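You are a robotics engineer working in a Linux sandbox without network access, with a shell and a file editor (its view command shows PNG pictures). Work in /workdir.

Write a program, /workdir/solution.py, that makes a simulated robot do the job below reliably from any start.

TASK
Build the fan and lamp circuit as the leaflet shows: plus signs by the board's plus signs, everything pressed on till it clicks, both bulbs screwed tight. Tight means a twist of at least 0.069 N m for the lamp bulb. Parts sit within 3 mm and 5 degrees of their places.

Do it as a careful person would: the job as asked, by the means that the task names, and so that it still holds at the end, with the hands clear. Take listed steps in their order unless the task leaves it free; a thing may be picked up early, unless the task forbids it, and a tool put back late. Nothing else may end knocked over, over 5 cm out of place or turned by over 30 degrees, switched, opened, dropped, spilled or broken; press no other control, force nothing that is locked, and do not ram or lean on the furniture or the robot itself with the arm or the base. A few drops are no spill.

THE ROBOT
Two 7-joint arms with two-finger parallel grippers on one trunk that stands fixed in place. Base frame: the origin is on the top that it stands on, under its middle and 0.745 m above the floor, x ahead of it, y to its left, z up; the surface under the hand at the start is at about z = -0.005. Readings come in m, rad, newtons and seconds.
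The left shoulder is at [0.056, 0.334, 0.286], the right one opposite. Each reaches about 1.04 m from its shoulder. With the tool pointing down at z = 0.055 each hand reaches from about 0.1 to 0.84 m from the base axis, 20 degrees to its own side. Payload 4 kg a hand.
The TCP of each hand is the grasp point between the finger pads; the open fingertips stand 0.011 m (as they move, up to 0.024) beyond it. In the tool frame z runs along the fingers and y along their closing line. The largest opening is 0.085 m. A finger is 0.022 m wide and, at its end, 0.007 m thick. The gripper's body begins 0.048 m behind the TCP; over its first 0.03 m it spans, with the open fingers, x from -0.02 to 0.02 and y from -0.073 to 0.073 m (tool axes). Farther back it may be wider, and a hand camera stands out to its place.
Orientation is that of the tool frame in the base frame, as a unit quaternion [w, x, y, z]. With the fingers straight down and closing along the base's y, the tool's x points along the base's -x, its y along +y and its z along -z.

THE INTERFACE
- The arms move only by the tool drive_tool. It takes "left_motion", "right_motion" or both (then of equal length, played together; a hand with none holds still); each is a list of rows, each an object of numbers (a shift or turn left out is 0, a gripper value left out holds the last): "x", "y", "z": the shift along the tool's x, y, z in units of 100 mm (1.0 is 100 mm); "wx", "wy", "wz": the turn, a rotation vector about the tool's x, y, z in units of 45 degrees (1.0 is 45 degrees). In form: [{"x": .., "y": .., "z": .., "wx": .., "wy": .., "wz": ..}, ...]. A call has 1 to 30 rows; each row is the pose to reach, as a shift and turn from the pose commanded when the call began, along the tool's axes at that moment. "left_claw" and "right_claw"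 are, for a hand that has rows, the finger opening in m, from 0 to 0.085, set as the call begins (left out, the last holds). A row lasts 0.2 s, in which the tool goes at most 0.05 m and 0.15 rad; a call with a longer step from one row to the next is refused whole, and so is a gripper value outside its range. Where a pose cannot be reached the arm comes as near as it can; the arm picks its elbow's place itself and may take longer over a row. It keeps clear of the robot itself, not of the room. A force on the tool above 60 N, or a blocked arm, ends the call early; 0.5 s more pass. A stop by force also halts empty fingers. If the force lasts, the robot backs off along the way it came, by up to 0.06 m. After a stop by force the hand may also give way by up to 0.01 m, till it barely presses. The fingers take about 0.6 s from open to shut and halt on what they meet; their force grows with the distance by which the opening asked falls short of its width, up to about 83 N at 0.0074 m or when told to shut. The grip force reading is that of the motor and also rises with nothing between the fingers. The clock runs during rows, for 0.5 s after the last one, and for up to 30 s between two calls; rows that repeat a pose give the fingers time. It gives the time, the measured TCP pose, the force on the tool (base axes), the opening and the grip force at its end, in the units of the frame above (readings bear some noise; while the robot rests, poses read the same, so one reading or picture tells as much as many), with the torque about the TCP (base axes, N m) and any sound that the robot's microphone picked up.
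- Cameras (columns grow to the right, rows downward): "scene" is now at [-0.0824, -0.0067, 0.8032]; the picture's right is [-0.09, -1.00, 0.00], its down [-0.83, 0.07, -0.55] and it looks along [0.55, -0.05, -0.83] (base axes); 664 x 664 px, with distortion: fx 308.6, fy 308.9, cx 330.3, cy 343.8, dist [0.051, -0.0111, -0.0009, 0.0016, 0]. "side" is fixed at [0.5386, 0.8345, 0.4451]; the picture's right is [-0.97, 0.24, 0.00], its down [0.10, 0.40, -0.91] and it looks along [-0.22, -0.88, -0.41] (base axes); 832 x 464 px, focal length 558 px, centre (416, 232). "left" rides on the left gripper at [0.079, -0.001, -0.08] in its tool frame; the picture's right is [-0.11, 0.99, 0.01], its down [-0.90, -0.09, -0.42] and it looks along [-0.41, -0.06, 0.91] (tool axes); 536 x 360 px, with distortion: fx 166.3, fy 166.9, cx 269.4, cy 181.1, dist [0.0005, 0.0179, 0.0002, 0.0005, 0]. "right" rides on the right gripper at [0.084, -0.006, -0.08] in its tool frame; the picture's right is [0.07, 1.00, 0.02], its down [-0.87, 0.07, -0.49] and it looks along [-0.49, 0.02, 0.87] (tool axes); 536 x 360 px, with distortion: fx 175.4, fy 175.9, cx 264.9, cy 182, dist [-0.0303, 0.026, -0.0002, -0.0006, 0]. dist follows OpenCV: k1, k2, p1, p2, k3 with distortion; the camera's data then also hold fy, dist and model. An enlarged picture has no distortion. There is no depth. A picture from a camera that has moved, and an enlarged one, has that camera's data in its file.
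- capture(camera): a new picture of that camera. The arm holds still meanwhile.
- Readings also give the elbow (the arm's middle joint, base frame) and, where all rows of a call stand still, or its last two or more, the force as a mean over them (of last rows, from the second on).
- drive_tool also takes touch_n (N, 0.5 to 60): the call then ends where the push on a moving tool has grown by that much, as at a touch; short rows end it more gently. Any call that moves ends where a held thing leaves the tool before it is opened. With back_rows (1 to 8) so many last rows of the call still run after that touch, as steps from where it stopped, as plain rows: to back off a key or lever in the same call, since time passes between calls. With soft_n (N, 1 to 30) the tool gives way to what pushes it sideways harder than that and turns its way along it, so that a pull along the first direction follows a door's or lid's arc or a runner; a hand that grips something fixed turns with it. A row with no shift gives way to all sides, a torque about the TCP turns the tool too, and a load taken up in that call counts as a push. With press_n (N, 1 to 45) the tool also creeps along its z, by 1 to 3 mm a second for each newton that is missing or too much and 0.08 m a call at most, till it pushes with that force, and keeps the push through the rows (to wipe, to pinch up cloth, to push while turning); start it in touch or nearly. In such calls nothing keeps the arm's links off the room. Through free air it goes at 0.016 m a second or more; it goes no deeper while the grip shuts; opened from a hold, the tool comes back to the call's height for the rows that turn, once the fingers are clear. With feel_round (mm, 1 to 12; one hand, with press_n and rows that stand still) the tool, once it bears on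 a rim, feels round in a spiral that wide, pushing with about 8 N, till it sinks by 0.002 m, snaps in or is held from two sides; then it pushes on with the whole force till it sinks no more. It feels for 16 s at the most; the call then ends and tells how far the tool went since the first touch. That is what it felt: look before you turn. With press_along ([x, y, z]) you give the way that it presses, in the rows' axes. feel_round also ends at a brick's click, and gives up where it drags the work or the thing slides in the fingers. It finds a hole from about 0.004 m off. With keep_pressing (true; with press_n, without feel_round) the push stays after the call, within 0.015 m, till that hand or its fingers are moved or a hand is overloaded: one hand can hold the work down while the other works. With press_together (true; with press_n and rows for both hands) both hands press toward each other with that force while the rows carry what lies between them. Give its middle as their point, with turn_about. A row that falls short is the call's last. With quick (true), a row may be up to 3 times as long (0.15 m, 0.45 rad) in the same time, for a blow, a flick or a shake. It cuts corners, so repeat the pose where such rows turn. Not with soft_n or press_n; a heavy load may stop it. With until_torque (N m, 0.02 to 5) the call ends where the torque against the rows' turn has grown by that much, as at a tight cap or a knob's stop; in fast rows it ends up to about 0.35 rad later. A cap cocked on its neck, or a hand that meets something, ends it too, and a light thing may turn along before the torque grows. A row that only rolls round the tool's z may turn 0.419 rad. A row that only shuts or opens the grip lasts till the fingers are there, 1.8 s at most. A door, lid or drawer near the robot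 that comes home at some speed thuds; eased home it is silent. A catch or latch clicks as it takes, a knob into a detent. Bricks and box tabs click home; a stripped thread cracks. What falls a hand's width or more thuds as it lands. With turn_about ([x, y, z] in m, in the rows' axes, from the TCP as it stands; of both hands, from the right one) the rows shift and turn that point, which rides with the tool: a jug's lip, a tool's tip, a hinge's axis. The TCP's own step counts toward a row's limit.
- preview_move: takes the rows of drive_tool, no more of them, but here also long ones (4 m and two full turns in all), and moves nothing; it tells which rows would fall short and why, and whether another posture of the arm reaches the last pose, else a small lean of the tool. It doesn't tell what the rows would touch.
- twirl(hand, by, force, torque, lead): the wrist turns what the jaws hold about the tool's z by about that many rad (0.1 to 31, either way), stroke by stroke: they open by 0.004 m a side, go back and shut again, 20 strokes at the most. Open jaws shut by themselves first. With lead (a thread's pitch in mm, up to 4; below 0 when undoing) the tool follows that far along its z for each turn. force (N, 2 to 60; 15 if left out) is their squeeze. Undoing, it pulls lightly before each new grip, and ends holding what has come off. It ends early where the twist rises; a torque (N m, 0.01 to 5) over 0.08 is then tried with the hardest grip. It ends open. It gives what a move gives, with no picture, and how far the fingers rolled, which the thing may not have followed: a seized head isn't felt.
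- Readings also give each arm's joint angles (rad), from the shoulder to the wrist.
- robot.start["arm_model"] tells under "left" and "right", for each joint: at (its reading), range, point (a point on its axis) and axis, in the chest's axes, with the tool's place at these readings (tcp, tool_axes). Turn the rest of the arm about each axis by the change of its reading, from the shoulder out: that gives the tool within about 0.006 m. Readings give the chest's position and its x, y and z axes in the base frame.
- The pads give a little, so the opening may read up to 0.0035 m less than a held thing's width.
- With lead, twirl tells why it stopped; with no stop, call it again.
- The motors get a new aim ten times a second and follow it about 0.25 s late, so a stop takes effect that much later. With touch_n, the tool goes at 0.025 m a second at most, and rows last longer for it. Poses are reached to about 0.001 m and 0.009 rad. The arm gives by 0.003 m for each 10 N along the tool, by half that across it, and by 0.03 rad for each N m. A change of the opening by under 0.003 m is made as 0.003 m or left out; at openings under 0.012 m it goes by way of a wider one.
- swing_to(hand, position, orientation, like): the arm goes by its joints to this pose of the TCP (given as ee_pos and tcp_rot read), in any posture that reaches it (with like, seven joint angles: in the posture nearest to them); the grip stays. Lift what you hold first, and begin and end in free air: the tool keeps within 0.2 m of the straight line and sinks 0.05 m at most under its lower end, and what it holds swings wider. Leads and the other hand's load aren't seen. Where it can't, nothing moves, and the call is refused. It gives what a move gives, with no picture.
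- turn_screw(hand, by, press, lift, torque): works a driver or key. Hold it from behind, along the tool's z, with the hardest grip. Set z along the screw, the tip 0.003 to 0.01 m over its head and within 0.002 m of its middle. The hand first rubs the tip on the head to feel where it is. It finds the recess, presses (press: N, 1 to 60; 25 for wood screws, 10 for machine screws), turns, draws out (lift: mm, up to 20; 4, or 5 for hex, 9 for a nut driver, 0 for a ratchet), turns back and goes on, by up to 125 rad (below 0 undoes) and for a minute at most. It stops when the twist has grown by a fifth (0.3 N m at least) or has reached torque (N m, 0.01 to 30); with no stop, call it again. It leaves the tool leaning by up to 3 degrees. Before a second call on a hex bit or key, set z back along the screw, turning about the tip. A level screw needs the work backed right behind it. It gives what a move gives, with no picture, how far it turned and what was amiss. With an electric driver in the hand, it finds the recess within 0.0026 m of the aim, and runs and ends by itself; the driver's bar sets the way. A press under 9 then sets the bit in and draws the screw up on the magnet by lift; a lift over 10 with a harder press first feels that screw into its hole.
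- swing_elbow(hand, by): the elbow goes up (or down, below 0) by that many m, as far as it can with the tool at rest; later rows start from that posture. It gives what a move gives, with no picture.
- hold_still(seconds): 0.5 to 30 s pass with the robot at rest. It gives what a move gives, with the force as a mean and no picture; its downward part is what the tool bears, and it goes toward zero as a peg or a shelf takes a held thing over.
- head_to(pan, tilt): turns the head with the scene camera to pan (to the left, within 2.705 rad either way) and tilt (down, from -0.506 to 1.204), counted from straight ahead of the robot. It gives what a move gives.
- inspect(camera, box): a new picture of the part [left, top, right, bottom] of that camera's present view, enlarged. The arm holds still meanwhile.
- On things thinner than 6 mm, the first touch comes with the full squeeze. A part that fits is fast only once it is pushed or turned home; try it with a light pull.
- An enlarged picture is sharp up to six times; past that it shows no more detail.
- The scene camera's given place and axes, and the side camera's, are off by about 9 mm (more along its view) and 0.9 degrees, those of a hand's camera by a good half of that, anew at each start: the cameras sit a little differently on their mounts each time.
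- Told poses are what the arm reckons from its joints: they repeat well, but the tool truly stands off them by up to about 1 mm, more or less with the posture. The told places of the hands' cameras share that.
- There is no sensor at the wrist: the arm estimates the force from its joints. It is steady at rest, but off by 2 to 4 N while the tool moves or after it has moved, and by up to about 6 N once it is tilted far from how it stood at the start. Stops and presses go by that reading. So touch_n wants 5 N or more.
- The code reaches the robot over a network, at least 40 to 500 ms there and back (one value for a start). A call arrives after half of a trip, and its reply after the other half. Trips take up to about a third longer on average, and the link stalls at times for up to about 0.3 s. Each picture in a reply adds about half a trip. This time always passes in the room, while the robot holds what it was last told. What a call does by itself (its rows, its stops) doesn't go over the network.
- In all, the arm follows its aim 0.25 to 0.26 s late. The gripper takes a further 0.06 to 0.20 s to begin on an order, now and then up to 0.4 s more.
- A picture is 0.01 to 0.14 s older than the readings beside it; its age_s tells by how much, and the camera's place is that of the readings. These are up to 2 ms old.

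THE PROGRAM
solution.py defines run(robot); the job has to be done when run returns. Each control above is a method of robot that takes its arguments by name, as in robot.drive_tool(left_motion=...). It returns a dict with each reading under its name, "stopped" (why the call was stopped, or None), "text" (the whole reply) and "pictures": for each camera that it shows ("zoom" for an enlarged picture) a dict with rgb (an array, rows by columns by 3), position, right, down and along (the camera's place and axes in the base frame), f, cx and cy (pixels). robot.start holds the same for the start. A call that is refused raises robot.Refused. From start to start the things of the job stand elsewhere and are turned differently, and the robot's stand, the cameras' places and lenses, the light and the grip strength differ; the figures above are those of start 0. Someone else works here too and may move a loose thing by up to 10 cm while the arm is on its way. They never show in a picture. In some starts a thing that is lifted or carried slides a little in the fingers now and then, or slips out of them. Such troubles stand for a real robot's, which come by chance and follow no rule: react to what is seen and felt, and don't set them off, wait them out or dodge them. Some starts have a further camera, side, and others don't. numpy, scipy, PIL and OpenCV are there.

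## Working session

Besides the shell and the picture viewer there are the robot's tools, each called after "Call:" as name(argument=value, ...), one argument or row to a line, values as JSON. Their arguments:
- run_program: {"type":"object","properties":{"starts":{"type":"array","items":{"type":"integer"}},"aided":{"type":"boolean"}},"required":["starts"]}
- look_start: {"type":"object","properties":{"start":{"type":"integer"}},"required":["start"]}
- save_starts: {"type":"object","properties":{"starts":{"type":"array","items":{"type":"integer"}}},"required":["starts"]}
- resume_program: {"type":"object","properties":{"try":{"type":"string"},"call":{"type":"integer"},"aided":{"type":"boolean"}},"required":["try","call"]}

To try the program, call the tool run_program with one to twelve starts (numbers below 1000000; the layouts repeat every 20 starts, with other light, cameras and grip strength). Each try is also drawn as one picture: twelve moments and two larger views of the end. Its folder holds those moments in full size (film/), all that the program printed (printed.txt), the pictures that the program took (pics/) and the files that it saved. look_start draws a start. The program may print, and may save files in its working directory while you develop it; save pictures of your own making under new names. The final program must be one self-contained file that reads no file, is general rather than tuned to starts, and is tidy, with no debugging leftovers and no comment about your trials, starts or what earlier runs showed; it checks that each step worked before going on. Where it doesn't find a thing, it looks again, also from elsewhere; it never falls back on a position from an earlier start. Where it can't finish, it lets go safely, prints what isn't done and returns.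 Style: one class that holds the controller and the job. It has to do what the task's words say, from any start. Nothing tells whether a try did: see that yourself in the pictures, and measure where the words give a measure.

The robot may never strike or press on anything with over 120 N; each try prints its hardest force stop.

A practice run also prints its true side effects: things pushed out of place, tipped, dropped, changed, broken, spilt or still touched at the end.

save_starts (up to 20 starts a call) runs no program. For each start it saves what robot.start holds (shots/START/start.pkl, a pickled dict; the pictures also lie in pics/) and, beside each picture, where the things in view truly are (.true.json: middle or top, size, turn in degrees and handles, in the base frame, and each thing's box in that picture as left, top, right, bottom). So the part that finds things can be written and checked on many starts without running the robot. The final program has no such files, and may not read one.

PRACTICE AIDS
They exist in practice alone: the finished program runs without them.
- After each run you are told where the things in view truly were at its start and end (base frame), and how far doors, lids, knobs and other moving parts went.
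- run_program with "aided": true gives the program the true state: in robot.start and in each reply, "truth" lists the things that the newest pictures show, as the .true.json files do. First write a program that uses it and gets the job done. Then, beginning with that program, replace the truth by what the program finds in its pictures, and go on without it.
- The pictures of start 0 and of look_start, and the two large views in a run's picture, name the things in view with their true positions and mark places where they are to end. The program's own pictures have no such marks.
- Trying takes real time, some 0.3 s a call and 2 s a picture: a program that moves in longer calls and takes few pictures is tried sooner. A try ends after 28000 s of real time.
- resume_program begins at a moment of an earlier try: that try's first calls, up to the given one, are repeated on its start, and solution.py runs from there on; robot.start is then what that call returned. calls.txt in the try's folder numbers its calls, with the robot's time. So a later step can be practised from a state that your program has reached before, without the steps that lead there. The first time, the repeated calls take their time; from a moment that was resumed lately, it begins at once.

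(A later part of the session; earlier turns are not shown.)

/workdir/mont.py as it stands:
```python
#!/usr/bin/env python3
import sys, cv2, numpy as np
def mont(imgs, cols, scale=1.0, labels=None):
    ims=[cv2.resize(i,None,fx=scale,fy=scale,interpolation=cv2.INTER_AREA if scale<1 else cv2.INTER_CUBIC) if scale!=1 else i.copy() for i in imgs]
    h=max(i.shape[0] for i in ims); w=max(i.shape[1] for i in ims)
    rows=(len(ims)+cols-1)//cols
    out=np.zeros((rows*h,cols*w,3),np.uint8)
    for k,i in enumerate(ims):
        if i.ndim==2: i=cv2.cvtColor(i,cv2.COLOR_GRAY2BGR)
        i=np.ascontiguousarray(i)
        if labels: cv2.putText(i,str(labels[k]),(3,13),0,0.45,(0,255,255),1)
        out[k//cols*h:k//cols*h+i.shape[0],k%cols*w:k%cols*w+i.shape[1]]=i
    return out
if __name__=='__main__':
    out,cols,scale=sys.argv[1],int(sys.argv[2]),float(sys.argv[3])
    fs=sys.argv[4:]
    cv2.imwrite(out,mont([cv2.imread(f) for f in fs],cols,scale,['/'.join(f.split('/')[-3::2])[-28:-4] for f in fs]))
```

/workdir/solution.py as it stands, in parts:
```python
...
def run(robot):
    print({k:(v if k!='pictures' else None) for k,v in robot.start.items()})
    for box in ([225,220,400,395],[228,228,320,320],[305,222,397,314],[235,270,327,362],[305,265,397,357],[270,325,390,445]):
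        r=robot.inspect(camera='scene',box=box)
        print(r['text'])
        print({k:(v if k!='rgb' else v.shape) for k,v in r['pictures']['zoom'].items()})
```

```bash
cd /workdir; python3 - <<'EOF'
import json,glob,pickle,numpy as np
np.set_printoptions(precision=3,suppress=True,linewidth=200)
for s in [0,20,1,21,11,31,17,37]:
    T={}
    for f in glob.glob(f'shots/{s}/pics/*.true.json'):
        for t in json.load(open(f))['things']:
            T[(t['name'],tuple(t['centre']))]=t
    st=pickle.load(open(f'shots/{s}/start.pkl','rb'))
    p=st['pictures']
    print(s,len(T),'side' in p,st.get('head pan, tilt'),p['scene']['position'],p['scene']['f'], np.array(st['left_ee_pos']),np.array(st['right_ee_pos']), [t['size'] for t in T.values() if t['name']=='power pack'],[t['foot_top_z'] for t in T.values() if t['name']=='power pack'])
    print('   ','; '.join(f"{t['name'].replace(' block','').replace('lamp bulb','bulb')[:4]} {t['centre'][0]:.2f},{t['centre'][1]:.2f},{t['yaw']:.0f}"+(f" T{t['tilt']}" if t['tilt'] else '') for k,t in sorted(T.items())))
import collections
C=collections.Counter();B=collections.Counter()
for s in range(40):
    st=pickle.load(open(f'shots/{s}/start.pkl','rb'))
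    B[(tuple(st['arm_model']['left']['point'][0]),tuple(st['arm_model']['right']['point'][0]),tuple(st['chest position']),'side' in st['pictures'],st['pictures']['left']['rgb'].shape)]+=1
    T={}
    for f in glob.glob(f'shots/{s}/pics/*.true.json'):
        for t in json.load(open(f))['things']:
            T[(t['name'],tuple(t['centre']))]=t
    for t in T.values(): C[(t['name'],t['tilt'])]+=1
print(B);print(C)
print([k for k in st])
for s in range(0,20,3):
    st=pickle.load(open(f'shots/{s}/start.pkl','rb')); print(st['left_joint angles'],st['right_joint angles'])
import cv2
from mont import mont
cv2.imwrite('tmp/a.png',mont([cv2.imread(f'shots/{s}/pics/000_{h}.png') for s in (21,25,31,35,37,38) for h in ('left','right')],4,0.8,[f'{s}{h}' for s in (21,25,31,35,37,38) for h in 'LR']))
EOF
```

```text
0 16 True [-0.086, 0.983] [-0.082 -0.007  0.803] 308.6 [0.462 0.286 0.329] [ 0.419 -0.189  0.333] [[0.032, 0.056, 0.028]] [[-0.005, 0.023]]
    brid 0.25,-0.30,-177; brid 0.33,0.39,108; brid 0.37,0.15,83; buzz 0.46,-0.48,164; capa 0.25,0.31,-75 T90; diod 0.27,-0.37,-16; fan 0.24,-0.24,-131; fuse 0.47,0.15,81; lamp 0.11,-0.22,63; lamp 0.53,0.29,124; bulb 0.27,0.27,99 T97; bulb 0.59,-0.29,-57 T99; moto 0.22,0.15,46 T90; powe 0.20,0.20,-83; resi 0.11,0.06,176; resi 0.39,-0.28,159
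20 16 True None [-0.025  0.465  0.878] 802.7 [0.499 0.214 0.241] [ 0.44  -0.133  0.262] [[0.032, 0.056, 0.028]] [[-0.005, 0.023]]
    brid 0.25,-0.30,-177; brid 0.33,0.39,108; brid 0.37,0.15,83; buzz 0.46,-0.48,164; capa 0.25,0.31,-75 T90; diod 0.27,-0.37,-16; fan 0.24,-0.24,-131; fuse 0.47,0.15,81; lamp 0.11,-0.22,63; lamp 0.53,0.29,124; bulb 0.27,0.27,98 T99; bulb 0.59,-0.29,-57 T99; moto 0.22,0.15,46 T90; powe 0.20,0.20,-83; resi 0.11,0.06,176; resi 0.39,-0.28,159
1 16 True None [-0.169  0.322  0.884] 750.7 [0.54  0.058 0.298] [ 0.421 -0.413  0.269] [[0.035, 0.062, 0.031]] [[-0.005, 0.026]]
    brid 0.08,-0.25,24; brid 0.24,0.17,-168; brid 0.45,0.04,178; buzz 0.10,-0.48,-126; capa 0.31,-0.40,147 T90; diod 0.36,0.08,120; fan 0.13,0.12,-88; fuse 0.42,-0.40,-92; lamp 0.17,-0.43,123; lamp 0.34,-0.51,65; bulb 0.51,0.15,95 T99; bulb 0.52,-0.43,143 T99; moto 0.17,-0.36,22 T90; powe 0.41,0.18,-80; resi 0.18,-0.03,16; resi 0.36,0.30,126
21 16 True None [0.433 0.651 0.666] 624.2 [0.453 0.08  0.276] [ 0.487 -0.467  0.34 ] [[0.035, 0.062, 0.031]] [[-0.005, 0.026]]
    brid 0.08,-0.25,24; brid 0.24,0.17,-168; brid 0.45,0.04,178; buzz 0.10,-0.48,-126; capa 0.31,-0.40,147 T90; diod 0.36,0.08,120; fan 0.13,0.12,-88; fuse 0.42,-0.40,-92; lamp 0.17,-0.43,123; lamp 0.34,-0.51,65; bulb 0.51,0.15,95 T99; bulb 0.52,-0.43,143 T99; moto 0.17,-0.36,22 T90; powe 0.41,0.18,-80; resi 0.18,-0.03,16; resi 0.36,0.30,126
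11 16 True None [-0.112  0.257  0.805] 664.0 [ 0.375 -0.026  0.248] [ 0.414 -0.628  0.292] [[0.037, 0.065, 0.032]] [[-0.002, 0.031]]
    brid 0.03,-0.43,160; brid 0.15,-0.30,52; brid 0.16,-0.14,166; buzz 0.20,-0.27,-2; capa 0.13,-0.42,-15 T90; diod 0.14,-0.01,50; fan 0.39,-0.10,-121; fuse 0.25,-0.68,56; lamp 0.12,-0.21,-56; lamp 0.25,-0.05,-114; bulb 0.39,-0.62,-10 T99; bulb 0.50,-0.03,177 T99; moto 0.10,-0.59,40 T90; powe 0.41,-0.71,-67; resi 0.05,-0.19,-43; resi 0.32,-0.58,17
31 16 True None [-0.033  0.323  0.769] 682.1 [ 0.373 -0.051  0.278] [ 0.417 -0.627  0.299] [[0.037, 0.065, 0.032]] [[-0.002, 0.031]]
    brid 0.03,-0.43,160; brid 0.15,-0.30,52; brid 0.16,-0.14,166; buzz 0.20,-0.27,-2; capa 0.13,-0.42,-15 T90; diod 0.14,-0.01,50; fan 0.39,-0.10,-121; fuse 0.25,-0.68,56; lamp 0.12,-0.21,-56; lamp 0.25,-0.05,-114; bulb 0.39,-0.62,-10 T99; bulb 0.50,-0.03,178 T98; moto 0.10,-0.59,40 T90; powe 0.41,-0.71,-67; resi 0.05,-0.19,-43; resi 0.32,-0.58,17
17 16 True None [-0.025  0.14   0.956] 580.6 [ 0.54  -0.059  0.302] [ 0.419 -0.506  0.271] [[0.033, 0.059, 0.029]] [[-0.004, 0.025]]
    brid 0.11,-0.43,-165; brid 0.18,-0.17,119; brid 0.32,0.03,-162; buzz 0.12,-0.69,150; capa 0.29,-0.61,-115 T90; diod 0.17,-0.07,-116; fan 0.54,-0.03,11; fuse 0.40,-0.67,74; lamp 0.10,-0.04,-43; lamp 0.13,-0.26,-174; bulb 0.37,-0.10,86 T99; bulb 0.50,-0.71,-109 T99; moto 0.37,-0.57,33 T90; powe 0.03,-0.64,58; resi 0.23,-0.80,132; resi 0.34,-0.04,12
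37 16 True None [-0.155  0.132  0.916] 617.2 [ 0.376 -0.009  0.267] [ 0.429 -0.604  0.321] [[0.033, 0.059, 0.029]] [[-0.004, 0.025]]
    brid 0.11,-0.43,-165; brid 0.18,-0.17,119; brid 0.32,0.03,-162; buzz 0.12,-0.69,150; capa 0.29,-0.61,-115 T90; diod 0.17,-0.07,-116; fan 0.54,-0.03,11; fuse 0.40,-0.67,74; lamp 0.10,-0.04,-43; lamp 0.13,-0.26,-174; bulb 0.37,-0.10,86 T99; bulb 0.50,-0.71,-109 T99; moto 0.37,-0.57,33 T90; powe 0.03,-0.64,58; resi 0.23,-0.80,132; resi 0.34,-0.04,12
Counter({((0.06, 0.33, -0.1283), (0.06, -0.33, -0.1283), (0.0, 0.0, 0.2858), True, (360, 536, 3)): 3, ((0.06, 0.33, -0.1283), (0.06, -0.33, -0.1283), (-0.0002, 0.0, 0.2858), True, (360, 536, 3)): 3, ((0.06, 0.33, -0.1283), (0.06, -0.33, -0.1283), (0.0, -0.0, 0.2859), True, (360, 536, 3)): 3, ((0.06, 0.33, -0.1283), (0.06, -0.33, -0.1283), (-0.0001, -0.0001, 0.286), True, (360, 536, 3)): 2, ((0.06, 0.33, -0.1283), (0.06, -0.33, -0.1283), (-0.0001, -0.0, 0.2858), True, (360, 536, 3)): 2, ((0.06, 0.33, -0.1283), (0.06, -0.33, -0.1283), (0.0001, -0.0, 0.2857), True, (360, 536, 3)): 2, ((0.06, 0.33, -0.1283), (0.06, -0.33, -0.1283), (-0.0001, 0.0, 0.2859), True, (360, 536, 3)): 2, ((0.06, 0.33, -0.1283), (0.06, -0.33, -0.1283), (0.0002, -0.0, 0.2857), True, (360, 536, 3)): 2, ((0.06, 0.33, -0.1283), (0.06, -0.33, -0.1283), (0.0, 0.0002, 0.2858), True, (360, 536, 3)): 2, ((0.06, 0.33, -0.1283), (0.06, -0.33, -0.1283), (-0.0001, -0.0002, 0.2857), True, (360, 536, 3)): 1, ((0.06, 0.33, -0.1283), (0.06, -0.33, -0.1283), (0.0001, 0.0, 0.2859), True, (360, 536, 3)): 1, ((0.06, 0.33, -0.1283), (0.06, -0.33, -0.1283), (0.0002, 0.0001, 0.2858), True, (360, 536, 3)): 1, ((0.06, 0.33, -0.1283), (0.06, -0.33, -0.1283), (-0.0001, 0.0002, 0.2857), True, (360, 536, 3)): 1, ((0.06, 0.33, -0.1283), (0.06, -0.33, -0.1283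), (-0.0002, 0.0, 0.2857), True, (360, 536, 3)): 1, ((0.06, 0.33, -0.1283), (0.06, -0.33, -0.1283), (0.0001, -0.0, 0.2858), True, (360, 536, 3)): 1, ((0.06, 0.33, -0.1283), (0.06, -0.33, -0.1283), (0.0001, -0.0001, 0.2858), True, (360, 536, 3)): 1, ((0.06, 0.33, -0.1283), (0.06, -0.33, -0.1283), (0.0001, -0.0, 0.2855), True, (360, 536, 3)): 1, ((0.06, 0.33, -0.1283), (0.06, -0.33, -0.1283), (-0.0001, -0.0002, 0.2858), True, (360, 536, 3)): 1, ((0.06, 0.33, -0.1283), (0.06, -0.33, -0.1283), (0.0002, -0.0, 0.2858), True, (360, 536, 3)): 1, ((0.06, 0.33, -0.1283), (0.06, -0.33, -0.1283), (-0.0001, -0.0, 0.286), True, (360, 536, 3)): 1, ((0.06, 0.33, -0.1283), (0.06, -0.33, -0.1283), (0.0001, -0.0002, 0.2856), True, (360, 536, 3)): 1, ((0.06, 0.33, -0.1283), (0.06, -0.33, -0.1283), (-0.0001, -0.0001, 0.2857), True, (360, 536, 3)): 1, ((0.06, 0.33, -0.1283), (0.06, -0.33, -0.1283), (-0.0001, 0.0001, 0.2857), True, (360, 536, 3)): 1, ((0.06, 0.33, -0.1283), (0.06, -0.33, -0.1283), (0.0003, -0.0, 0.2858), True, (360, 536, 3)): 1, ((0.06, 0.33, -0.1283), (0.06, -0.33, -0.1283), (-0.0, -0.0001, 0.2856), True, (360, 536, 3)): 1, ((0.06, 0.33, -0.1283), (0.06, -0.33, -0.1283), (0.0001, 0.0001, 0.2858), True, (360, 536, 3)): 1, ((0.06, 0.33, -0.1283), (0.06, -0.33, -0.1283), (-0.0001, 0.0001, 0.2859), True, (360, 536, 3)): 1, ((0.06, 0.33, -0.1283), (0.06, -0.33, -0.1283), (0.0, 0.0002, 0.2856), True, (360, 536, 3)): 1})
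Counter({('bridge block', 0): 120, ('resistor block', 0): 80, ('lamp block', 0): 80, ('lamp bulb', 99): 60, ('fuse block', 0): 40, ('diode block', 0): 40, ('capacitor block', 90): 40, ('buzzer block', 0): 40, ('motor block', 90): 40, ('power pack', 0): 40, ('fan', 0): 39, ('lamp bulb', 97): 17, ('lamp bulb', 98): 3, ('leaflet', 0): 1})
['stopped', 'text', 'clock', 'left_ee_pos', 'left_tcp_rot', 'left_wrist_force', 'left_wrist_torque', 'left_grip_width', 'left_gripper_force', 'left_joint angles', 'left_elbow', 'right_ee_pos', 'right_tcp_rot', 'right_wrist_force', 'right_wrist_torque', 'right_grip_width', 'right_gripper_force', 'right_joint angles', 'right_elbow', 'chest position', 'chest axes', 'pictures', 'arm_model']
[-0.71, 0.522, -1.326, 1.497, 0.506, 1.513, 2.531] [-0.37, 0.325, -1.012, 1.546, 0.274, 1.424, 2.484]
[0.061, 0.414, -0.602, 1.625, 0.25, 1.182, 2.423] [-0.391, 0.136, -0.733, 1.705, 0.093, 1.335, 2.784]
[0.459, 0.365, -0.424, 1.541, 0.154, 1.269, 2.236] [0.564, 0.389, 1.101, 1.651, -0.356, 1.323, -2.543]
[0.426, 0.663, -0.298, 0.845, 0.183, 1.655, 2.492] [0.796, 0.478, 1.401, 1.695, -0.478, 1.386, -2.461]
[0.38, 0.463, -0.342, 1.407, 0.155, 1.3, 2.412] [0.25, 0.686, 0.984, 1.323, -0.562, 1.421, -2.435]
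[0.703, 0.342, -0.079, 1.574, 0.028, 1.225, 2.354] [-1.384, -0.63, -0.792, 2.229, -0.44, 1.403, -2.363]
[-0.67, 0.777, -1.471, 1.424, 0.771, 1.606, 2.414] [0.148, 0.391, -0.506, 1.553, 0.195, 1.248, 2.456]
```

View /workdir/tmp/a.png

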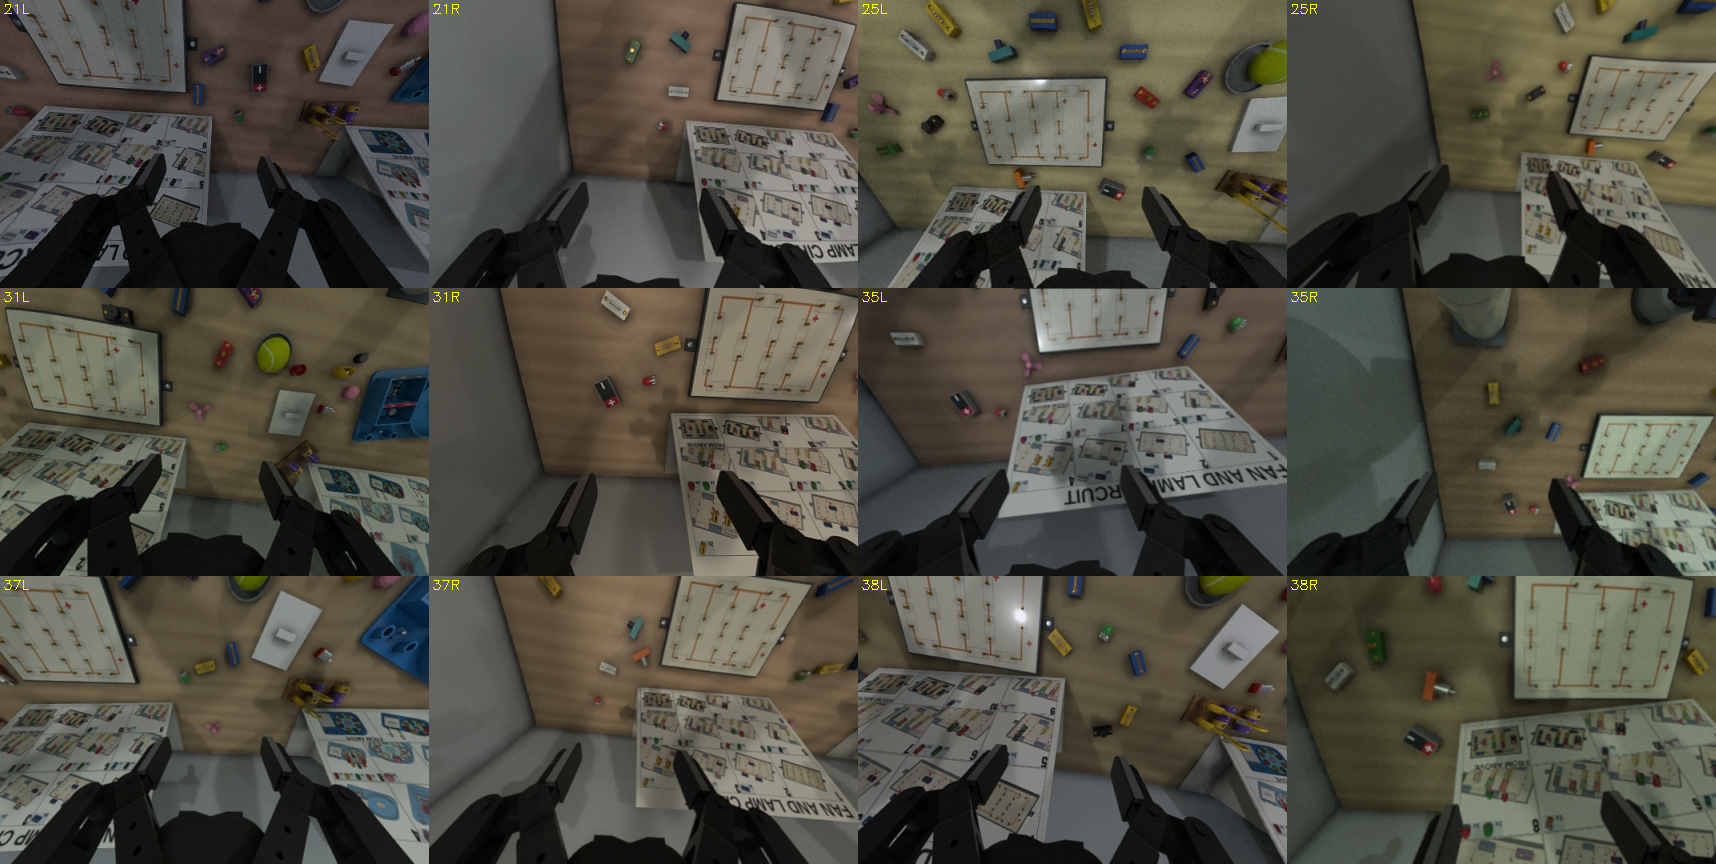

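```bash
cd /workdir; python3 - <<'EOF'
import pickle,numpy as np
from scipy.spatial.transform import Rotation as R
np.set_printoptions(precision=4,suppress=True,linewidth=200)
def fk(m,q):
    Rm=np.eye(3);t=np.zeros(3);P=[];A=[]
    for i in range(7):
        p=np.array(m['point'][i]);a=np.array(m['axis'][i]);a/=np.linalg.norm(a)
        P.append(Rm@p+t);A.append(Rm@a)
        r=R.from_rotvec(a*(q[i]-m['at'][i])).as_matrix()
        t=Rm@(p-r@p)+t;Rm=Rm@r
    return np.array(P),np.array(A),Rm@m['tcp']+t,Rm@np.array(m['tool_axes']).T
for s in (0,15):
  st=pickle.load(open(f'shots/{s}/start.pkl','rb'))
  for h in ('left','right'):
    m=st['arm_model'][h]
    P,A,t,Rm=fk(m,np.zeros(7))
    print(h);print(np.c_[P,A]);print(t,Rm.T.ravel())
st0=pickle.load(open(f'shots/0/start.pkl','rb'))
print(st0['arm_model']['left']['range'])
for s in range(1,12):
  st=pickle.load(open(f'shots/{s}/start.pkl','rb'))
  for h in ('left','right'):
    P,A,t,Rm=fk(st0['arm_model'][h],st['arm_model'][h]['at']);print(h,t+[0,0,.2858]-st[h+'_ee_pos'],end=' ')
  print()
EOF
cat > solution.py <<'EOF'
import time, numpy as np
def show(r):
    print({k:(v if k not in('pictures','truth','text') else (list(v) if k=='pictures' else None)) for k,v in r.items()})
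    print(r['text'])
def run(robot):
    print([a for a in dir(robot)])
    t=time.time()
    r=robot.drive_tool(left_motion=[{'z':-0.3},{'z':-0.6}],left_claw=0.03);print(time.time()-t);show(r);t=time.time()
    r=robot.drive_tool(left_motion=[{'x':0.3},{'x':0.6}]);print(time.time()-t,r['clock']);t=time.time()
    r=robot.preview_move(left_motion=[{'x':0.3},{'x':3,'z':3}]);print(time.time()-t);show(r);t=time.time()
    r=robot.capture(camera='left');print(time.time()-t);show(r);t=time.time()
    r=robot.inspect(camera='left',box=[168,80,368,280]);print(time.time()-t);show(r);print(r['pictures']['zoom']['rgb'].shape,r['pictures']['zoom']['f']);t=time.time()
    r=robot.inspect(camera='left',box=[0,0,536,360]);print(time.time()-t);show(r);print({k:(v if k!='rgb' else v.shape) for k,v in r['pictures']['zoom'].items()});t=time.time()
    r=robot.inspect(camera='left',box=[100,0,436,200]);print(time.time()-t);show(r);print({k:(v if k!='rgb' else v.shape) for k,v in r['pictures']['zoom'].items()});t=time.time()
    r=robot.swing_to(hand='right',position=[0.35,-0.2,0.25],orientation=[0,0,1,0]);print(time.time()-t);show(r);t=time.time()
    r=robot.hold_still(seconds=5);print(time.time()-t,r['clock']);t=time.time()
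    r=robot.swing_elbow(hand='right',by=-0.05);print(time.time()-t,r['text']);t=time.time()
EOF
```

```text
left
[[ 0.06    0.33   -0.1283  0.      0.     -1.    ]
 [ 0.06    0.3354  0.      0.0001  1.      0.    ]
 [ 0.06    0.3418  0.2104 -0.      0.      1.    ]
 [ 0.06    0.3354  0.4208 -0.      1.     -0.    ]
 [ 0.06    0.329   0.6292  0.     -0.      1.    ]
 [ 0.06    0.3288  0.7352 -0.      1.      0.    ]
 [ 0.06    0.3287  0.9027  0.0001 -0.      1.    ]]
[0.0599 0.3287 1.0447] [-1.      0.      0.0001 -0.     -1.     -0.      0.0001 -0.      1.    ]
right
[[ 0.06   -0.33   -0.1283  0.      0.      1.    ]
 [ 0.06   -0.3353  0.      0.      1.      0.    ]
 [ 0.0599 -0.3417  0.2104  0.0001 -0.     -1.    ]
 [ 0.0599 -0.3354  0.4208  0.0001  1.      0.0001]
 [ 0.0599 -0.3291  0.6293  0.      0.0001 -1.    ]
 [ 0.0599 -0.3289  0.7352  0.0002  1.      0.0001]
 [ 0.0598 -0.3287  0.9027  0.0001  0.0001 -1.    ]]
[ 0.0598 -0.3286  1.0447] [-1.      0.0002 -0.0001 -0.0002 -1.     -0.0001 -0.0001 -0.0001  1.    ]
left
[[ 0.06    0.33   -0.1283  0.      0.     -1.    ]
 [ 0.06    0.3354  0.     -0.      1.      0.    ]
 [ 0.06    0.3418  0.2104 -0.     -0.      1.    ]
 [ 0.06    0.3354  0.4208 -0.      1.      0.    ]
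 [ 0.06    0.329   0.6292  0.0001 -0.      1.    ]
 [ 0.0601  0.3288  0.7352  0.      1.      0.0001]
 [ 0.0601  0.3286  0.9027  0.0001 -0.0001  1.    ]]
[0.0601 0.3285 1.0447] [-1.      0.      0.0001 -0.     -1.     -0.0001  0.0001 -0.0001  1.    ]
right
[[ 0.06   -0.33   -0.1283  0.      0.      1.    ]
 [ 0.06   -0.3354  0.     -0.0001  1.      0.    ]
 [ 0.06   -0.3417  0.2104 -0.     -0.     -1.    ]
 [ 0.06   -0.3353  0.4208 -0.0002  1.      0.    ]
 [ 0.06   -0.329   0.6292 -0.0001  0.     -1.    ]
 [ 0.0601 -0.3288  0.7351 -0.0002  1.      0.0001]
 [ 0.0601 -0.3287  0.9025 -0.0001  0.     -1.    ]]
[ 0.0601 -0.3287  1.0446] [-1.     -0.0002  0.0001  0.0002 -1.     -0.0001  0.0001 -0.      1.    ]
[[-3.05433, 3.05433], [-2.19911, 2.19911], [-3.05433, 3.05433], [0.03491, 2.53073], [-3.05433, 3.05433], [-2.04204, 2.04204], [-3.05433, 3.05433]]
left [0.     0.0001 0.0003] right [ 0.     -0.      0.0002] 
left [-0.0001  0.     -0.    ] right [-0.0001  0.0001  0.0002] 
left [ 0.     -0.0003 -0.    ] right [-0.0001 -0.      0.    ] 
left [ 0.     -0.0001  0.0001] right [-0.0003 -0.0002 -0.0002] 
left [ 0.0001 -0.0001  0.0002] right [-0.0002 -0.0001 -0.    ] 
left [ 0.0001 -0.      0.0002] right [-0.0002 -0.0004  0.    ] 
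left [-0.     -0.0003  0.0002] right [-0.0001 -0.0001  0.0002] 
left [-0.0001  0.0002  0.0001] right [ 0.0001 -0.     -0.    ] 
left [0.0001 0.     0.0002] right [-0.      0.0001  0.0001] 
left [-0.0001  0.      0.    ] right [-0.      0.0001  0.    ] 
left [ 0.0002 -0.      0.    ] right [-0.0001 -0.0003  0.0002] 
```

Call:
run_program(
  starts=[0],
)

```text
start 0: the program ran to its end; ended at 14 s after 10 calls; force stops 0; side effects: none; picture: runs/004_start0/film.png
truly, at the start (base frame, m): bridge block middle [0.368, 0.147, 0.003], turned 83.0 degrees; bridge block middle [0.254, -0.3, 0.003], turned -177.0 degrees; bridge block middle [0.325, 0.389, 0.003], turned 108.0 degrees; fuse block middle [0.465, 0.152, 0.005], turned 81.0 degrees; diode block middle [0.268, -0.368, 0.005], turned -16.0 degrees; resistor block middle [0.107, 0.06, 0.005], turned 176.0 degrees; resistor block middle [0.388, -0.279, 0.005], turned 159.0 degrees; capacitor block middle [0.252, 0.312, 0.005], turned -75.0 degrees; buzzer block middle [0.46, -0.482, 0.007], turned 164.0 degrees; lamp block middle [0.534, 0.287, 0.007], turned 124.0 degrees; lamp block middle [0.114, -0.219, 0.007], turned 63.0 degrees; motor block middle [0.22, 0.151, 0.005], turned 46.0 degrees; lamp bulb middle [0.589, -0.29, 0.005], turned -57.0 degrees; lamp bulb middle [0.267, 0.267, 0.005], turned 99.0 degrees; fan middle [0.236, -0.236, 0.007], turned -131.0 degrees; power pack middle [0.201, 0.199, 0.009], turned -83.0 degrees
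truly, at the end (base frame, m): bridge block middle [0.368, 0.147, 0.003], turned 83.0 degrees; bridge block middle [0.254, -0.3, 0.003], turned -177.0 degrees; bridge block middle [0.325, 0.389, 0.003], turned 108.0 degrees; fuse block middle [0.465, 0.152, 0.005], turned 81.0 degrees; diode block middle [0.268, -0.368, 0.005], turned -16.0 degrees; resistor block middle [0.107, 0.06, 0.005], turned 176.0 degrees; resistor block middle [0.388, -0.279, 0.005], turned 159.0 degrees; capacitor block middle [0.252, 0.312, 0.005], turned -75.0 degrees; buzzer block middle [0.46, -0.482, 0.007], turned 164.0 degrees; lamp block middle [0.534, 0.287, 0.007], turned 124.0 degrees; lamp block middle [0.114, -0.219, 0.007], turned 63.0 degrees; motor block middle [0.22, 0.151, 0.005], turned 46.0 degrees; lamp bulb middle [0.589, -0.29, 0.005], turned -57.0 degrees; lamp bulb middle [0.267, 0.267, 0.005], turned 99.0 degrees; fan middle [0.236, -0.236, 0.007], turned -131.0 degrees; power pack middle [0.201, 0.199, 0.009], turned -83.0 degrees
, 'age_s': 0.119, 'rgb': (357, 536, 3)}
0.8931882381439209
{'stopped': None, 'text': None, 'clock': 6.1, 'left_ee_pos': [0.4023, 0.2852, 0.3892], 'left_tcp_rot': [0.001, 0.0, 1.0, -0.001], 'left_wrist_force': [-1.4, 1.8, -0.2], 'left_wrist_torque': [-0.04, 0.0, -0.02], 'left_grip_width': 0.0309, 'left_gripper_force': 0.1, 'left_joint angles': [-0.937, 0.354, -1.487, 1.492, 0.354, 1.613, 2.611], 'left_elbow': [0.1339, 0.4499, 0.683], 'right_ee_pos': [0.3499, -0.2003, 0.25], 'right_tcp_rot': [0.0, 0.0, 1.0, 0.001], 'right_wrist_force': [-0.5, 0.1, 1.3], 'right_wrist_torque': [-0.24, 0.02, 0.03], 'right_grip_width': 0.0853, 'right_gripper_force': 0.2, 'right_joint angles': [-0.541, 0.239, -1.134, 1.934, 0.241, 1.115, 2.45], 'right_elbow': [0.136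, -0.3859, 0.696], 'chest position': [0.0, 0.0, 0.2858], 'chest axes': [[1.0, 0.0, 0.0], [0.0, 1.0, 0.0], [0.0, 0.0, 1.0]], 'head pan, tilt': [-0.086, 0.983], 'pictures': []}
clock: 6.1
left_ee_pos: [0.4023, 0.2852, 0.3892]
left_tcp_rot: [0.001, 0.0, 1.0, -0.001]
left_wrist_force: [-1.4, 1.8, -0.2]
left_wrist_torque: [-0.04, 0.0, -0.02]
left_grip_width: 0.0309
left_gripper_force: 0.1
left_joint angles: [-0.937, 0.354, -1.487, 1.492, 0.354, 1.613, 2.611]
left_elbow: [0.1339, 0.4499, 0.683]
right_ee_pos: [0.3499, -0.2003, 0.25]
right_tcp_rot: [0.0, 0.0, 1.0, 0.001]
right_wrist_force: [-0.5, 0.1, 1.3]
right_wrist_torque: [-0.24, 0.02, 0.03]
right_grip_width: 0.0853
right_gripper_force: 0.2
right_joint angles: [-0.541, 0.239, -1.134, 1.934, 0.241, 1.115, 2.45]
right_elbow: [0.136, -0.3859, 0.696]
chest position: [0.0, 0.0, 0.2858]
chest axes: [[1.0, 0.0, 0.0], [0.0, 1.0, 0.0], [0.0, 0.0, 1.0]]
head pan, tilt: [-0.086, 0.983]
2.6104466915130615 11.9
1.1527299880981445 clock: 13.9
left_ee_pos: [0.4023, 0.2852, 0.3892]
left_tcp_rot: [0.001, 0.0, 1.0, -0.001]
left_wrist_force: [-1.4, 2.0, -0.2]
left_wrist_torque: [-0.04, 0.0, -0.02]
left_grip_width: 0.0309
left_gripper_force: 0.0
left_joint angles: [-0.937, 0.354, -1.487, 1.492, 0.354, 1.613, 2.611]
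left_elbow: [0.1339, 0.4499, 0.683]
right_ee_pos: [0.3503, -0.2002, 0.2502]
right_tcp_rot: [-0.001, 0.0, 1.0, 0.001]
right_wrist_force: [-1.3, -1.4, 2.4]
right_wrist_torque: [-0.02, -0.18, 0.11]
right_grip_width: 0.0853
right_gripper_force: 0.1
right_joint angles: [-0.672, 0.548, -1.587, 1.93, 0.576, 1.274, 2.037]
right_elbow: [0.2199, -0.4731, 0.6481]
chest position: [0.0, 0.0, 0.2858]
chest axes: [[1.0, 0.0, 0.0], [0.0, 1.0, 0.0], [0.0, 0.0, 1.0]]
head pan, tilt: [-0.086, 0.983]
```

```bash
cd /workdir; cat $(ls -d runs/* | tail -1)/printed.txt | cut -c1-900 | head -70; cat $(ls -d runs/* | tail -1)/calls.txt | cut -c1-200
```

```text
['Refused', '__class__', '__copy__', '__deepcopy__', '__delattr__', '__dict__', '__dir__', '__doc__', '__eq__', '__firstlineno__', '__format__', '__ge__', '__getattr__', '__getattribute__', '__getstate__', '__gt__', '__hash__', '__init__', '__init_subclass__', '__le__', '__lt__', '__module__', '__ne__', '__new__', '__reduce__', '__reduce_ex__', '__repr__', '__setattr__', '__sizeof__', '__static_attributes__', '__str__', '__subclasshook__', '__weakref__', '_answer', '_n', 'start']
0.5597696304321289
{'stopped': None, 'text': None, 'clock': 1.1, 'left_ee_pos': [0.4622, 0.2858, 0.3896], 'left_tcp_rot': [0.003, 0.001, 1.0, -0.002], 'left_wrist_force': [-0.2, 0.7, -0.4], 'left_wrist_torque': [0.01, -0.04, -0.14], 'left_grip_width': 0.0309, 'left_gripper_force': 0.1, 'left_joint angles': [-0.689, 0.483, -1.34, 1.326, 0.475, 1.676, 2.576], 'left_elbow': [0.1999, 0.459, 0.661], 'right_ee_pos': [0.419, -0.1884, 0.3329], 'right_tcp_rot': [-0.001, 0.0, 1.0, 0.001], 'right_wrist_force': [0.0, 0.1, 0.2], 'right_wrist_torque': [-0.02, -0.01, 0.0], 'right_grip_width': 0.0853, 'right_gripper_force': 0.1, 'right_joint angles': [-0.37, 0.325, -1.012, 1.546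, 0.274, 1.424, 2.484], 'right_elbow': [0.1769, -0.3849, 0.6861], "left joints allow a turn about the tool's z of": [0.873, -6.109], 'chest position': [0.0, 0.0, 0.2858], 'chest axes': [[1.0, 0.0, 0.0], [0.0, 1.0, 0.0], [0.0, 0.0, 1.0]], 'head pan,
clock: 1.1
left_ee_pos: [0.4622, 0.2858, 0.3896]
left_tcp_rot: [0.003, 0.001, 1.0, -0.002]
left_wrist_force: [-0.2, 0.7, -0.4]
left_wrist_torque: [0.01, -0.04, -0.14]
left_grip_width: 0.0309
left_gripper_force: 0.1
left_joint angles: [-0.689, 0.483, -1.34, 1.326, 0.475, 1.676, 2.576]
left_elbow: [0.1999, 0.459, 0.661]
right_ee_pos: [0.419, -0.1884, 0.3329]
right_tcp_rot: [-0.001, 0.0, 1.0, 0.001]
right_wrist_force: [0.0, 0.1, 0.2]
right_wrist_torque: [-0.02, -0.01, 0.0]
right_grip_width: 0.0853
right_gripper_force: 0.1
right_joint angles: [-0.37, 0.325, -1.012, 1.546, 0.274, 1.424, 2.484]
right_elbow: [0.1769, -0.3849, 0.6861]
left joints allow a turn about the tool's z of: [0.873, -6.109]
chest position: [0.0, 0.0, 0.2858]
chest axes: [[1.0, 0.0, 0.0], [0.0, 1.0, 0.0], [0.0, 0.0, 1.0]]
head pan, tilt: [-0.086, 0.983]
0.5501871109008789 2.3
0.28756117820739746
{'stopped': None, 'text': None, 'left hand would fall short': "row 2 (row 2: the arm would meet the robot's body; short by 0.14 m and 0.0 rad; no clear posture reaches the last pose from here)", 'pictures': []}
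left hand would fall short: row 2 (row 2: the arm would meet the robot's body; short by 0.14 m and 0.0 rad; no clear posture reaches the last pose from here)
0.5737326145172119
{'stopped': None, 'text': None, 'taken': '', 'pictures': ['left']}
taken
0.46483850479125977
{'stopped': None, 'text': None, '1.80 times; it has an f, cx and cy of its own': '', 'pictures': ['zoom']}
1.80 times; it has an f, cx and cy of its own
(357, 536, 3) 298.9
0.43642210960388184
{'stopped': None, 'text': None, '1.02 times; it has an f, cx and cy of its own': '', 'pictures': ['zoom']}
1.02 times; it has an f, cx and cy of its own
{'position': array([0.3222, 0.2853, 0.4692]), 'right': array([ 0.1074,  0.9941, -0.0143]), 'down': array([ 0.9032, -0.0916,  0.4195]), 'along': array([ 0.4156, -0.0579, -0.9077]), 'f': 169.4, 'cx': 269.3, 'cy': 179.7, 'age_s': 0.12, 'rgb': (357, 536, 3)}
0.4146125316619873
{'stopped': None, 'text': None, '1.62 times; it has an f, cx and cy of its own': '', 'pictures': ['zoom']}
1.62 times; it has an f, cx and cy of its own
{'position': array([0.3222, 0.2853, 0.4692]), 'right': array([ 0.1073,  0.9941, -0.0141]), 'down': array([ 0.9031, -0.0916,  0.4195]), 'along': array([ 0.4157, -0.0578, -0.9077]), 'f': 270.1, 'cx': 270.3, 'cy': 306.6, 'age_s': 0.119, 'rgb': (357, 536, 3)}
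0.8931882381439209
{'stopped': None, 'text': None, 'clock': 6.1, 'left_ee_pos': [0.4023, 0.2852, 0.3892], 'left_tcp_rot': [0.001, 0.0, 1.0, -0.001], 'left_wrist_force': [-1.4, 1.8, -0.2], 'left_wrist_torque': [-0.04, 0.0, -0.02], 'left_grip_width': 0.0309, 'left_gripper_force': 0.1, 'left_joint angles': [-0.937, 0.354, -1.487, 1.492, 0.354, 1.613, 2.611], 'left_elbow': [0.1339, 0.4499, 0.683], 'right_ee_pos': [0.3499, -0.2003, 0.25], 'right_tcp_rot': [0.0, 0.0, 1.0, 0.001], 'right_wrist_force': [-0.5, 0.1, 1.3], 'right_wrist_torque': [-0.24, 0.02, 0.03], 'right_grip_width': 0.0853, 'right_gripper_force': 0.2, 'right_joint angles': [-0.541, 0.239, -1.134, 1.934, 0.241, 1.115, 2.45], 'right_elbow': [0.136, -0.3859, 0.696], 'chest position': [0.0, 0.0, 0.2858], 'chest axes': [[1.0, 0.0, 0.0], [0.0, 1.0, 0.0], [0.0, 0.0, 1.0]], 'head pan, tilt': [-0.086, 0.983], 'pictures': []}
clock: 6.1
left_ee_pos: [0.4023, 0.2852, 0.3892]
left_tcp_rot: [0.001, 0.0, 1.0, -0.001]
left_wrist_force: [-1.4, 1.8, -0.2]
left_wrist_torque: [-0.04, 0.0, -0.02]
left_grip_width: 0.0309
left_gripper_force: 0.1
left_joint angles: [-0.937, 0.354, -1.487, 1.492, 0.354, 1.613, 2.611]
left_elbow: [0.1339, 0.4499, 0.683]
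right_ee_pos: [0.3499, -0.2003, 0.25]
right_tcp_rot: [0.0, 0.0, 1.0, 0.001]
right_wrist_force: [-0.5, 0.1, 1.3]
right_wrist_torque: [-0.24, 0.02, 0.03]
right_grip_width: 0.0853
right_gripper_force: 0.2
right_joint angles: [-0.541, 0.239, -1.134, 1.934, 0.241, 1.115, 2.45]
right_elbow: [0.136, -0.3859, 0.696]
chest position: [0.0, 0.0, 0.2858]
chest axes: [[1.0, 0.0, 0.0], [0.0, 1.0, 0.0], [0.0, 0.0, 1.0]]
head pan, tilt: [-0.086, 0.983]
2.6104466915130615 11.9
1.1527299880981445 clock: 13.9
left_ee_pos: [0.4023, 0.2852, 0.3892]
left_tcp_rot: [0.001, 0.0, 1.0, -0.001]
left_wrist_force: [-1.4, 2.0, -0.2]
1 1.1 s drive_tool
2 2.3 s drive_tool
3 2.5 s preview_move
4 2.8 s capture
5 3.2 s inspect
6 3.6 s inspect
7 4.0 s inspect
8 6.1 s swing_to
9 11.9 s hold_still
10 13.9 s swing_elbow
```

```bash
cd /workdir
cat > xlib.py <<'EOF'
import numpy as np, cv2, pickle, time, os
from scipy.spatial.transform import Rotation as Rot
def rv(v): return Rot.from_rotvec(v).as_matrix()
def rz(a): return rv([0,0,a])
def pose(R,p):
    T=np.eye(4);T[:3,:3]=R;T[:3,3]=p;return T
DOWN=np.diag([-1.,1,-1])
inv=np.linalg.inv
def log(*a):
    with open('log.txt','a') as f: print(*a,file=f)
class X:
    def __init__(s,robot):
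        s.robot=robot;s.r=robot.start
        s.cmd={h:s.tcp(h) for h in('left','right')}
        s.truth=robot.start.get('truth')
        s.cam={};s.n=0
        for h in ('left','right'):
            p=robot.start['pictures'].get(h) or robot.capture(camera=h)['pictures'][h]
            s.cam[h]=dict(p,X=inv(s.tcp(h))@s.campose(p))
    def campose(s,p): return pose(np.c_[p['right'],p['down'],p['along']],p['position'])
    def tcp(s,h):
        q=s.r[h+'_tcp_rot'];return pose(Rot.from_quat(list(q[1:])+[q[0]]).as_matrix(),s.r[h+'_ee_pos'])
    def brief(s,h,r):
        skip=('left_','right_','chest','head','clock','left joints','right joints')
        return f"t={r['clock']} p={r[h+'_ee_pos']} F={r[h+'_wrist_force']} T={r[h+'_wrist_torque']} w={r[h+'_grip_width']} g={r[h+'_gripper_force']} stop={r['stopped']} | "+' / '.join(l for l in r['text'].split('\n') if not l.startswith(skip))
    def swing(s,h,T,like=None):
        q=Rot.from_matrix(T[:3,:3]).as_quat()
        k={} if like is None else {'like':[float(v) for v in like]}
        try: s.r=s.robot.swing_to(hand=h,position=[float(v) for v in T[:3,3]],orientation=[float(v) for v in np.r_[q[3],q[:3]]],**k)
        except s.robot.Refused as e:
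            log('refused',e);return False
        s.cmd[h]=T.copy();log('swing',s.brief(h,s.r));return True
    def move(s,h,T,claw=None,step=0.03,turn=0.12,hold=0,n=None,**k):
        D=inv(s.cmd[h])@T;d=D[:3,3];w=Rot.from_matrix(D[:3,:3]).as_rotvec()
        n=n or max(1,int(np.ceil(max(np.linalg.norm(d)/step,np.linalg.norm(w)/turn))))
        rows=[dict(zip(('x','y','z','wx','wy','wz'),map(float,np.r_[d*10,w/(np.pi/4)]*min(1,(i+1)/n)))) for i in range(n+hold)]
        k[h+'_motion']=rows
        if claw is not None:k[h+'_claw']=float(claw)
        s.r=s.robot.drive_tool(**k)
        s.cmd[h]=s.tcp(h) if s.r['stopped'] or 'press_n' in k else T.copy()
        log('move',s.brief(h,s.r));return s.r
    def zoom(s,c,P,rad,name=None):
        if c in s.cam: p=s.cam[c];C=s.tcp(c)@p['X']
        else: p=s.robot.start['pictures'][c];C=s.campose(p)
        v=(inv(C)@np.r_[P,1])[:3]
        u=cv2.projectPoints(v[None],np.zeros(3),np.zeros(3),np.array([[p['f'],0,p['cx']],[0,p.get('fy',p['f']),p['cy']],[0,0,1]]),np.array(p.get('dist',[0]*5),float))[0].ravel()
        H,W=p['rgb'].shape[:2];hh=min(H/2,p['f']*rad*np.linalg.norm(v)/v[2]**2);hw=hh*W/H
        u=np.clip(u,[hw,hh],[W-hw,H-hh])
        r=s.robot.inspect(camera=c,box=[int(u[0]-hw),int(u[1]-hh),int(u[0]+hw),int(u[1]+hh)])
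        z=r['pictures']['zoom']
        if 'truth' in r: s.seen=r['truth']
        if name:
            pickle.dump(dict(z,tcp=s.tcp(c) if c in s.cam else None,tcps={h:s.tcp(h) for h in s.cam},hand=c,truth=r.get('truth'),state={k:v for k,v in s.r.items() if k!='pictures'}),open(name+'.pkl','wb'))
        return z
EOF
cat > x1.py <<'EOF'
def run(robot):
    x=X(robot)
    log(os.getcwd(),os.cpu_count(),os.path.exists('/workdir/xlib.py'))
    P=lambda p,a=0:pose(rz(a)@DOWN,p)
    # gripper from side camera
    x.swing('right',P([0.35,-0.35,0.3]))
    for i,(a,w) in enumerate([(0,0.085),(-np.pi/2,0.085),(-np.pi/2,0.05),(-np.pi/2,0.025)]):
        x.swing('left',P([0.41,0.32,0.33],a-0.245));x.move('left',x.cmd['left'],claw=w,hold=4)
        x.zoom('side',[0.41,0.32,0.38],0.1,f'grip{i}')
    for i,(a,w) in enumerate([(0,0.085),(-np.pi/2,0.085),(-np.pi/2,0.05),(-np.pi/2,0.025)]):
        x.swing('left',P([0.3,-0.1,0.2],a-0.245));x.move('left',x.cmd['left'],claw=w,hold=4)
        x.zoom('side',[0.3,-0.1,0.3],0.14,f'gripb{i}')
    x.move('left',x.cmd['left'],claw=0.085,hold=3)
    B=np.array([0.335,-0.04,0.005])
    for i,a in enumerate([0,-0.8,-1.57,-2.3,-3.14]):
        x.swing('left',P(B+rz(a)@[0.08,0,0.16],a));x.zoom('left',B,0.11,f'board{i}')
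    x.swing('left',P(B+[0.08,0,0.14]))
    for i,(dx,dy) in enumerate([(a,b) for a in(-.04,.04) for b in(-.085,0,.085)]): x.zoom('left',B+[dx,dy,0],0.045,f'boardz{i}')
    for h in('left','right'):
        for i,t in enumerate(x.truth):
            c=np.array(t['centre'])
            if (c[1]>0)!=(h=='left') or i in(1,2,5,10):continue
            x.swing(h,P(c+[0.07,0,0.2]))
            x.move(h,P(c+[0.07,0,0.12]))
            x.zoom(h,c,0.034,f'top{i:02d}')
            x.move(h,P(c+[-0.05,0,0.07]))
            x.zoom(h,c,0.034,f'obl{i:02d}')
            x.move(h,P(c+[-0.05,0,0.2]))
        x.swing(h,P([0.35,0.35 if h=='left' else -.35,0.3]))
EOF
cat xlib.py x1.py > solution.py
```

```text
(no output)
```

Call:
run_program(
  starts=[0],
  aided=true,
)

```text
start 0: the program ran to its end; ended at 222 s after 117 calls; force stops 1, the hardest at 98 N; side effects: none; picture: runs/005_start0/film.png
truly, at the start (base frame, m): bridge block middle [0.368, 0.147, 0.003], turned 83.0 degrees; bridge block middle [0.254, -0.3, 0.003], turned -177.0 degrees; bridge block middle [0.325, 0.389, 0.003], turned 108.0 degrees; fuse block middle [0.465, 0.152, 0.005], turned 81.0 degrees; diode block middle [0.268, -0.368, 0.005], turned -16.0 degrees; resistor block middle [0.107, 0.06, 0.005], turned 176.0 degrees; resistor block middle [0.388, -0.279, 0.005], turned 159.0 degrees; capacitor block middle [0.252, 0.312, 0.005], turned -75.0 degrees; buzzer block middle [0.46, -0.482, 0.007], turned 164.0 degrees; lamp block middle [0.534, 0.287, 0.007], turned 124.0 degrees; lamp block middle [0.114, -0.219, 0.007], turned 63.0 degrees; motor block middle [0.22, 0.151, 0.005], turned 46.0 degrees; lamp bulb middle [0.589, -0.29, 0.005], turned -57.0 degrees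; lamp bulb middle [0.267, 0.267, 0.005], turned 99.0 degrees; fan middle [0.236, -0.236, 0.007], turned -131.0 degrees; power pack middle [0.201, 0.199, 0.009], turned -83.0 degrees
truly, at the end (base frame, m): bridge block middle [0.368, 0.147, 0.003], turned 83.0 degrees; bridge block middle [0.254, -0.3, 0.003], turned -177.0 degrees; bridge block middle [0.325, 0.389, 0.003], turned 108.0 degrees; fuse block middle [0.465, 0.152, 0.005], turned 81.0 degrees; diode block middle [0.268, -0.368, 0.005], turned -16.0 degrees; resistor block middle [0.107, 0.06, 0.005], turned 176.0 degrees; resistor block middle [0.388, -0.279, 0.005], turned 159.0 degrees; capacitor block middle [0.252, 0.312, 0.005], turned -75.0 degrees; buzzer block middle [0.46, -0.482, 0.007], turned 164.0 degrees; lamp block middle [0.534, 0.287, 0.007], turned 124.0 degrees; lamp block middle [0.114, -0.219, 0.007], turned 63.0 degrees; motor block middle [0.22, 0.151, 0.005], turned 46.0 degrees; lamp bulb middle [0.589, -0.29, 0.005], turned -57.0 degrees; lamp bulb middle [0.267, 0.267, 0.005], turned 99.0 degrees; fan middle [0.236, -0.236, 0.007], turned -131.0 degrees; power pack middle [0.201, 0.199, 0.009], turned -83.0 degrees
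```

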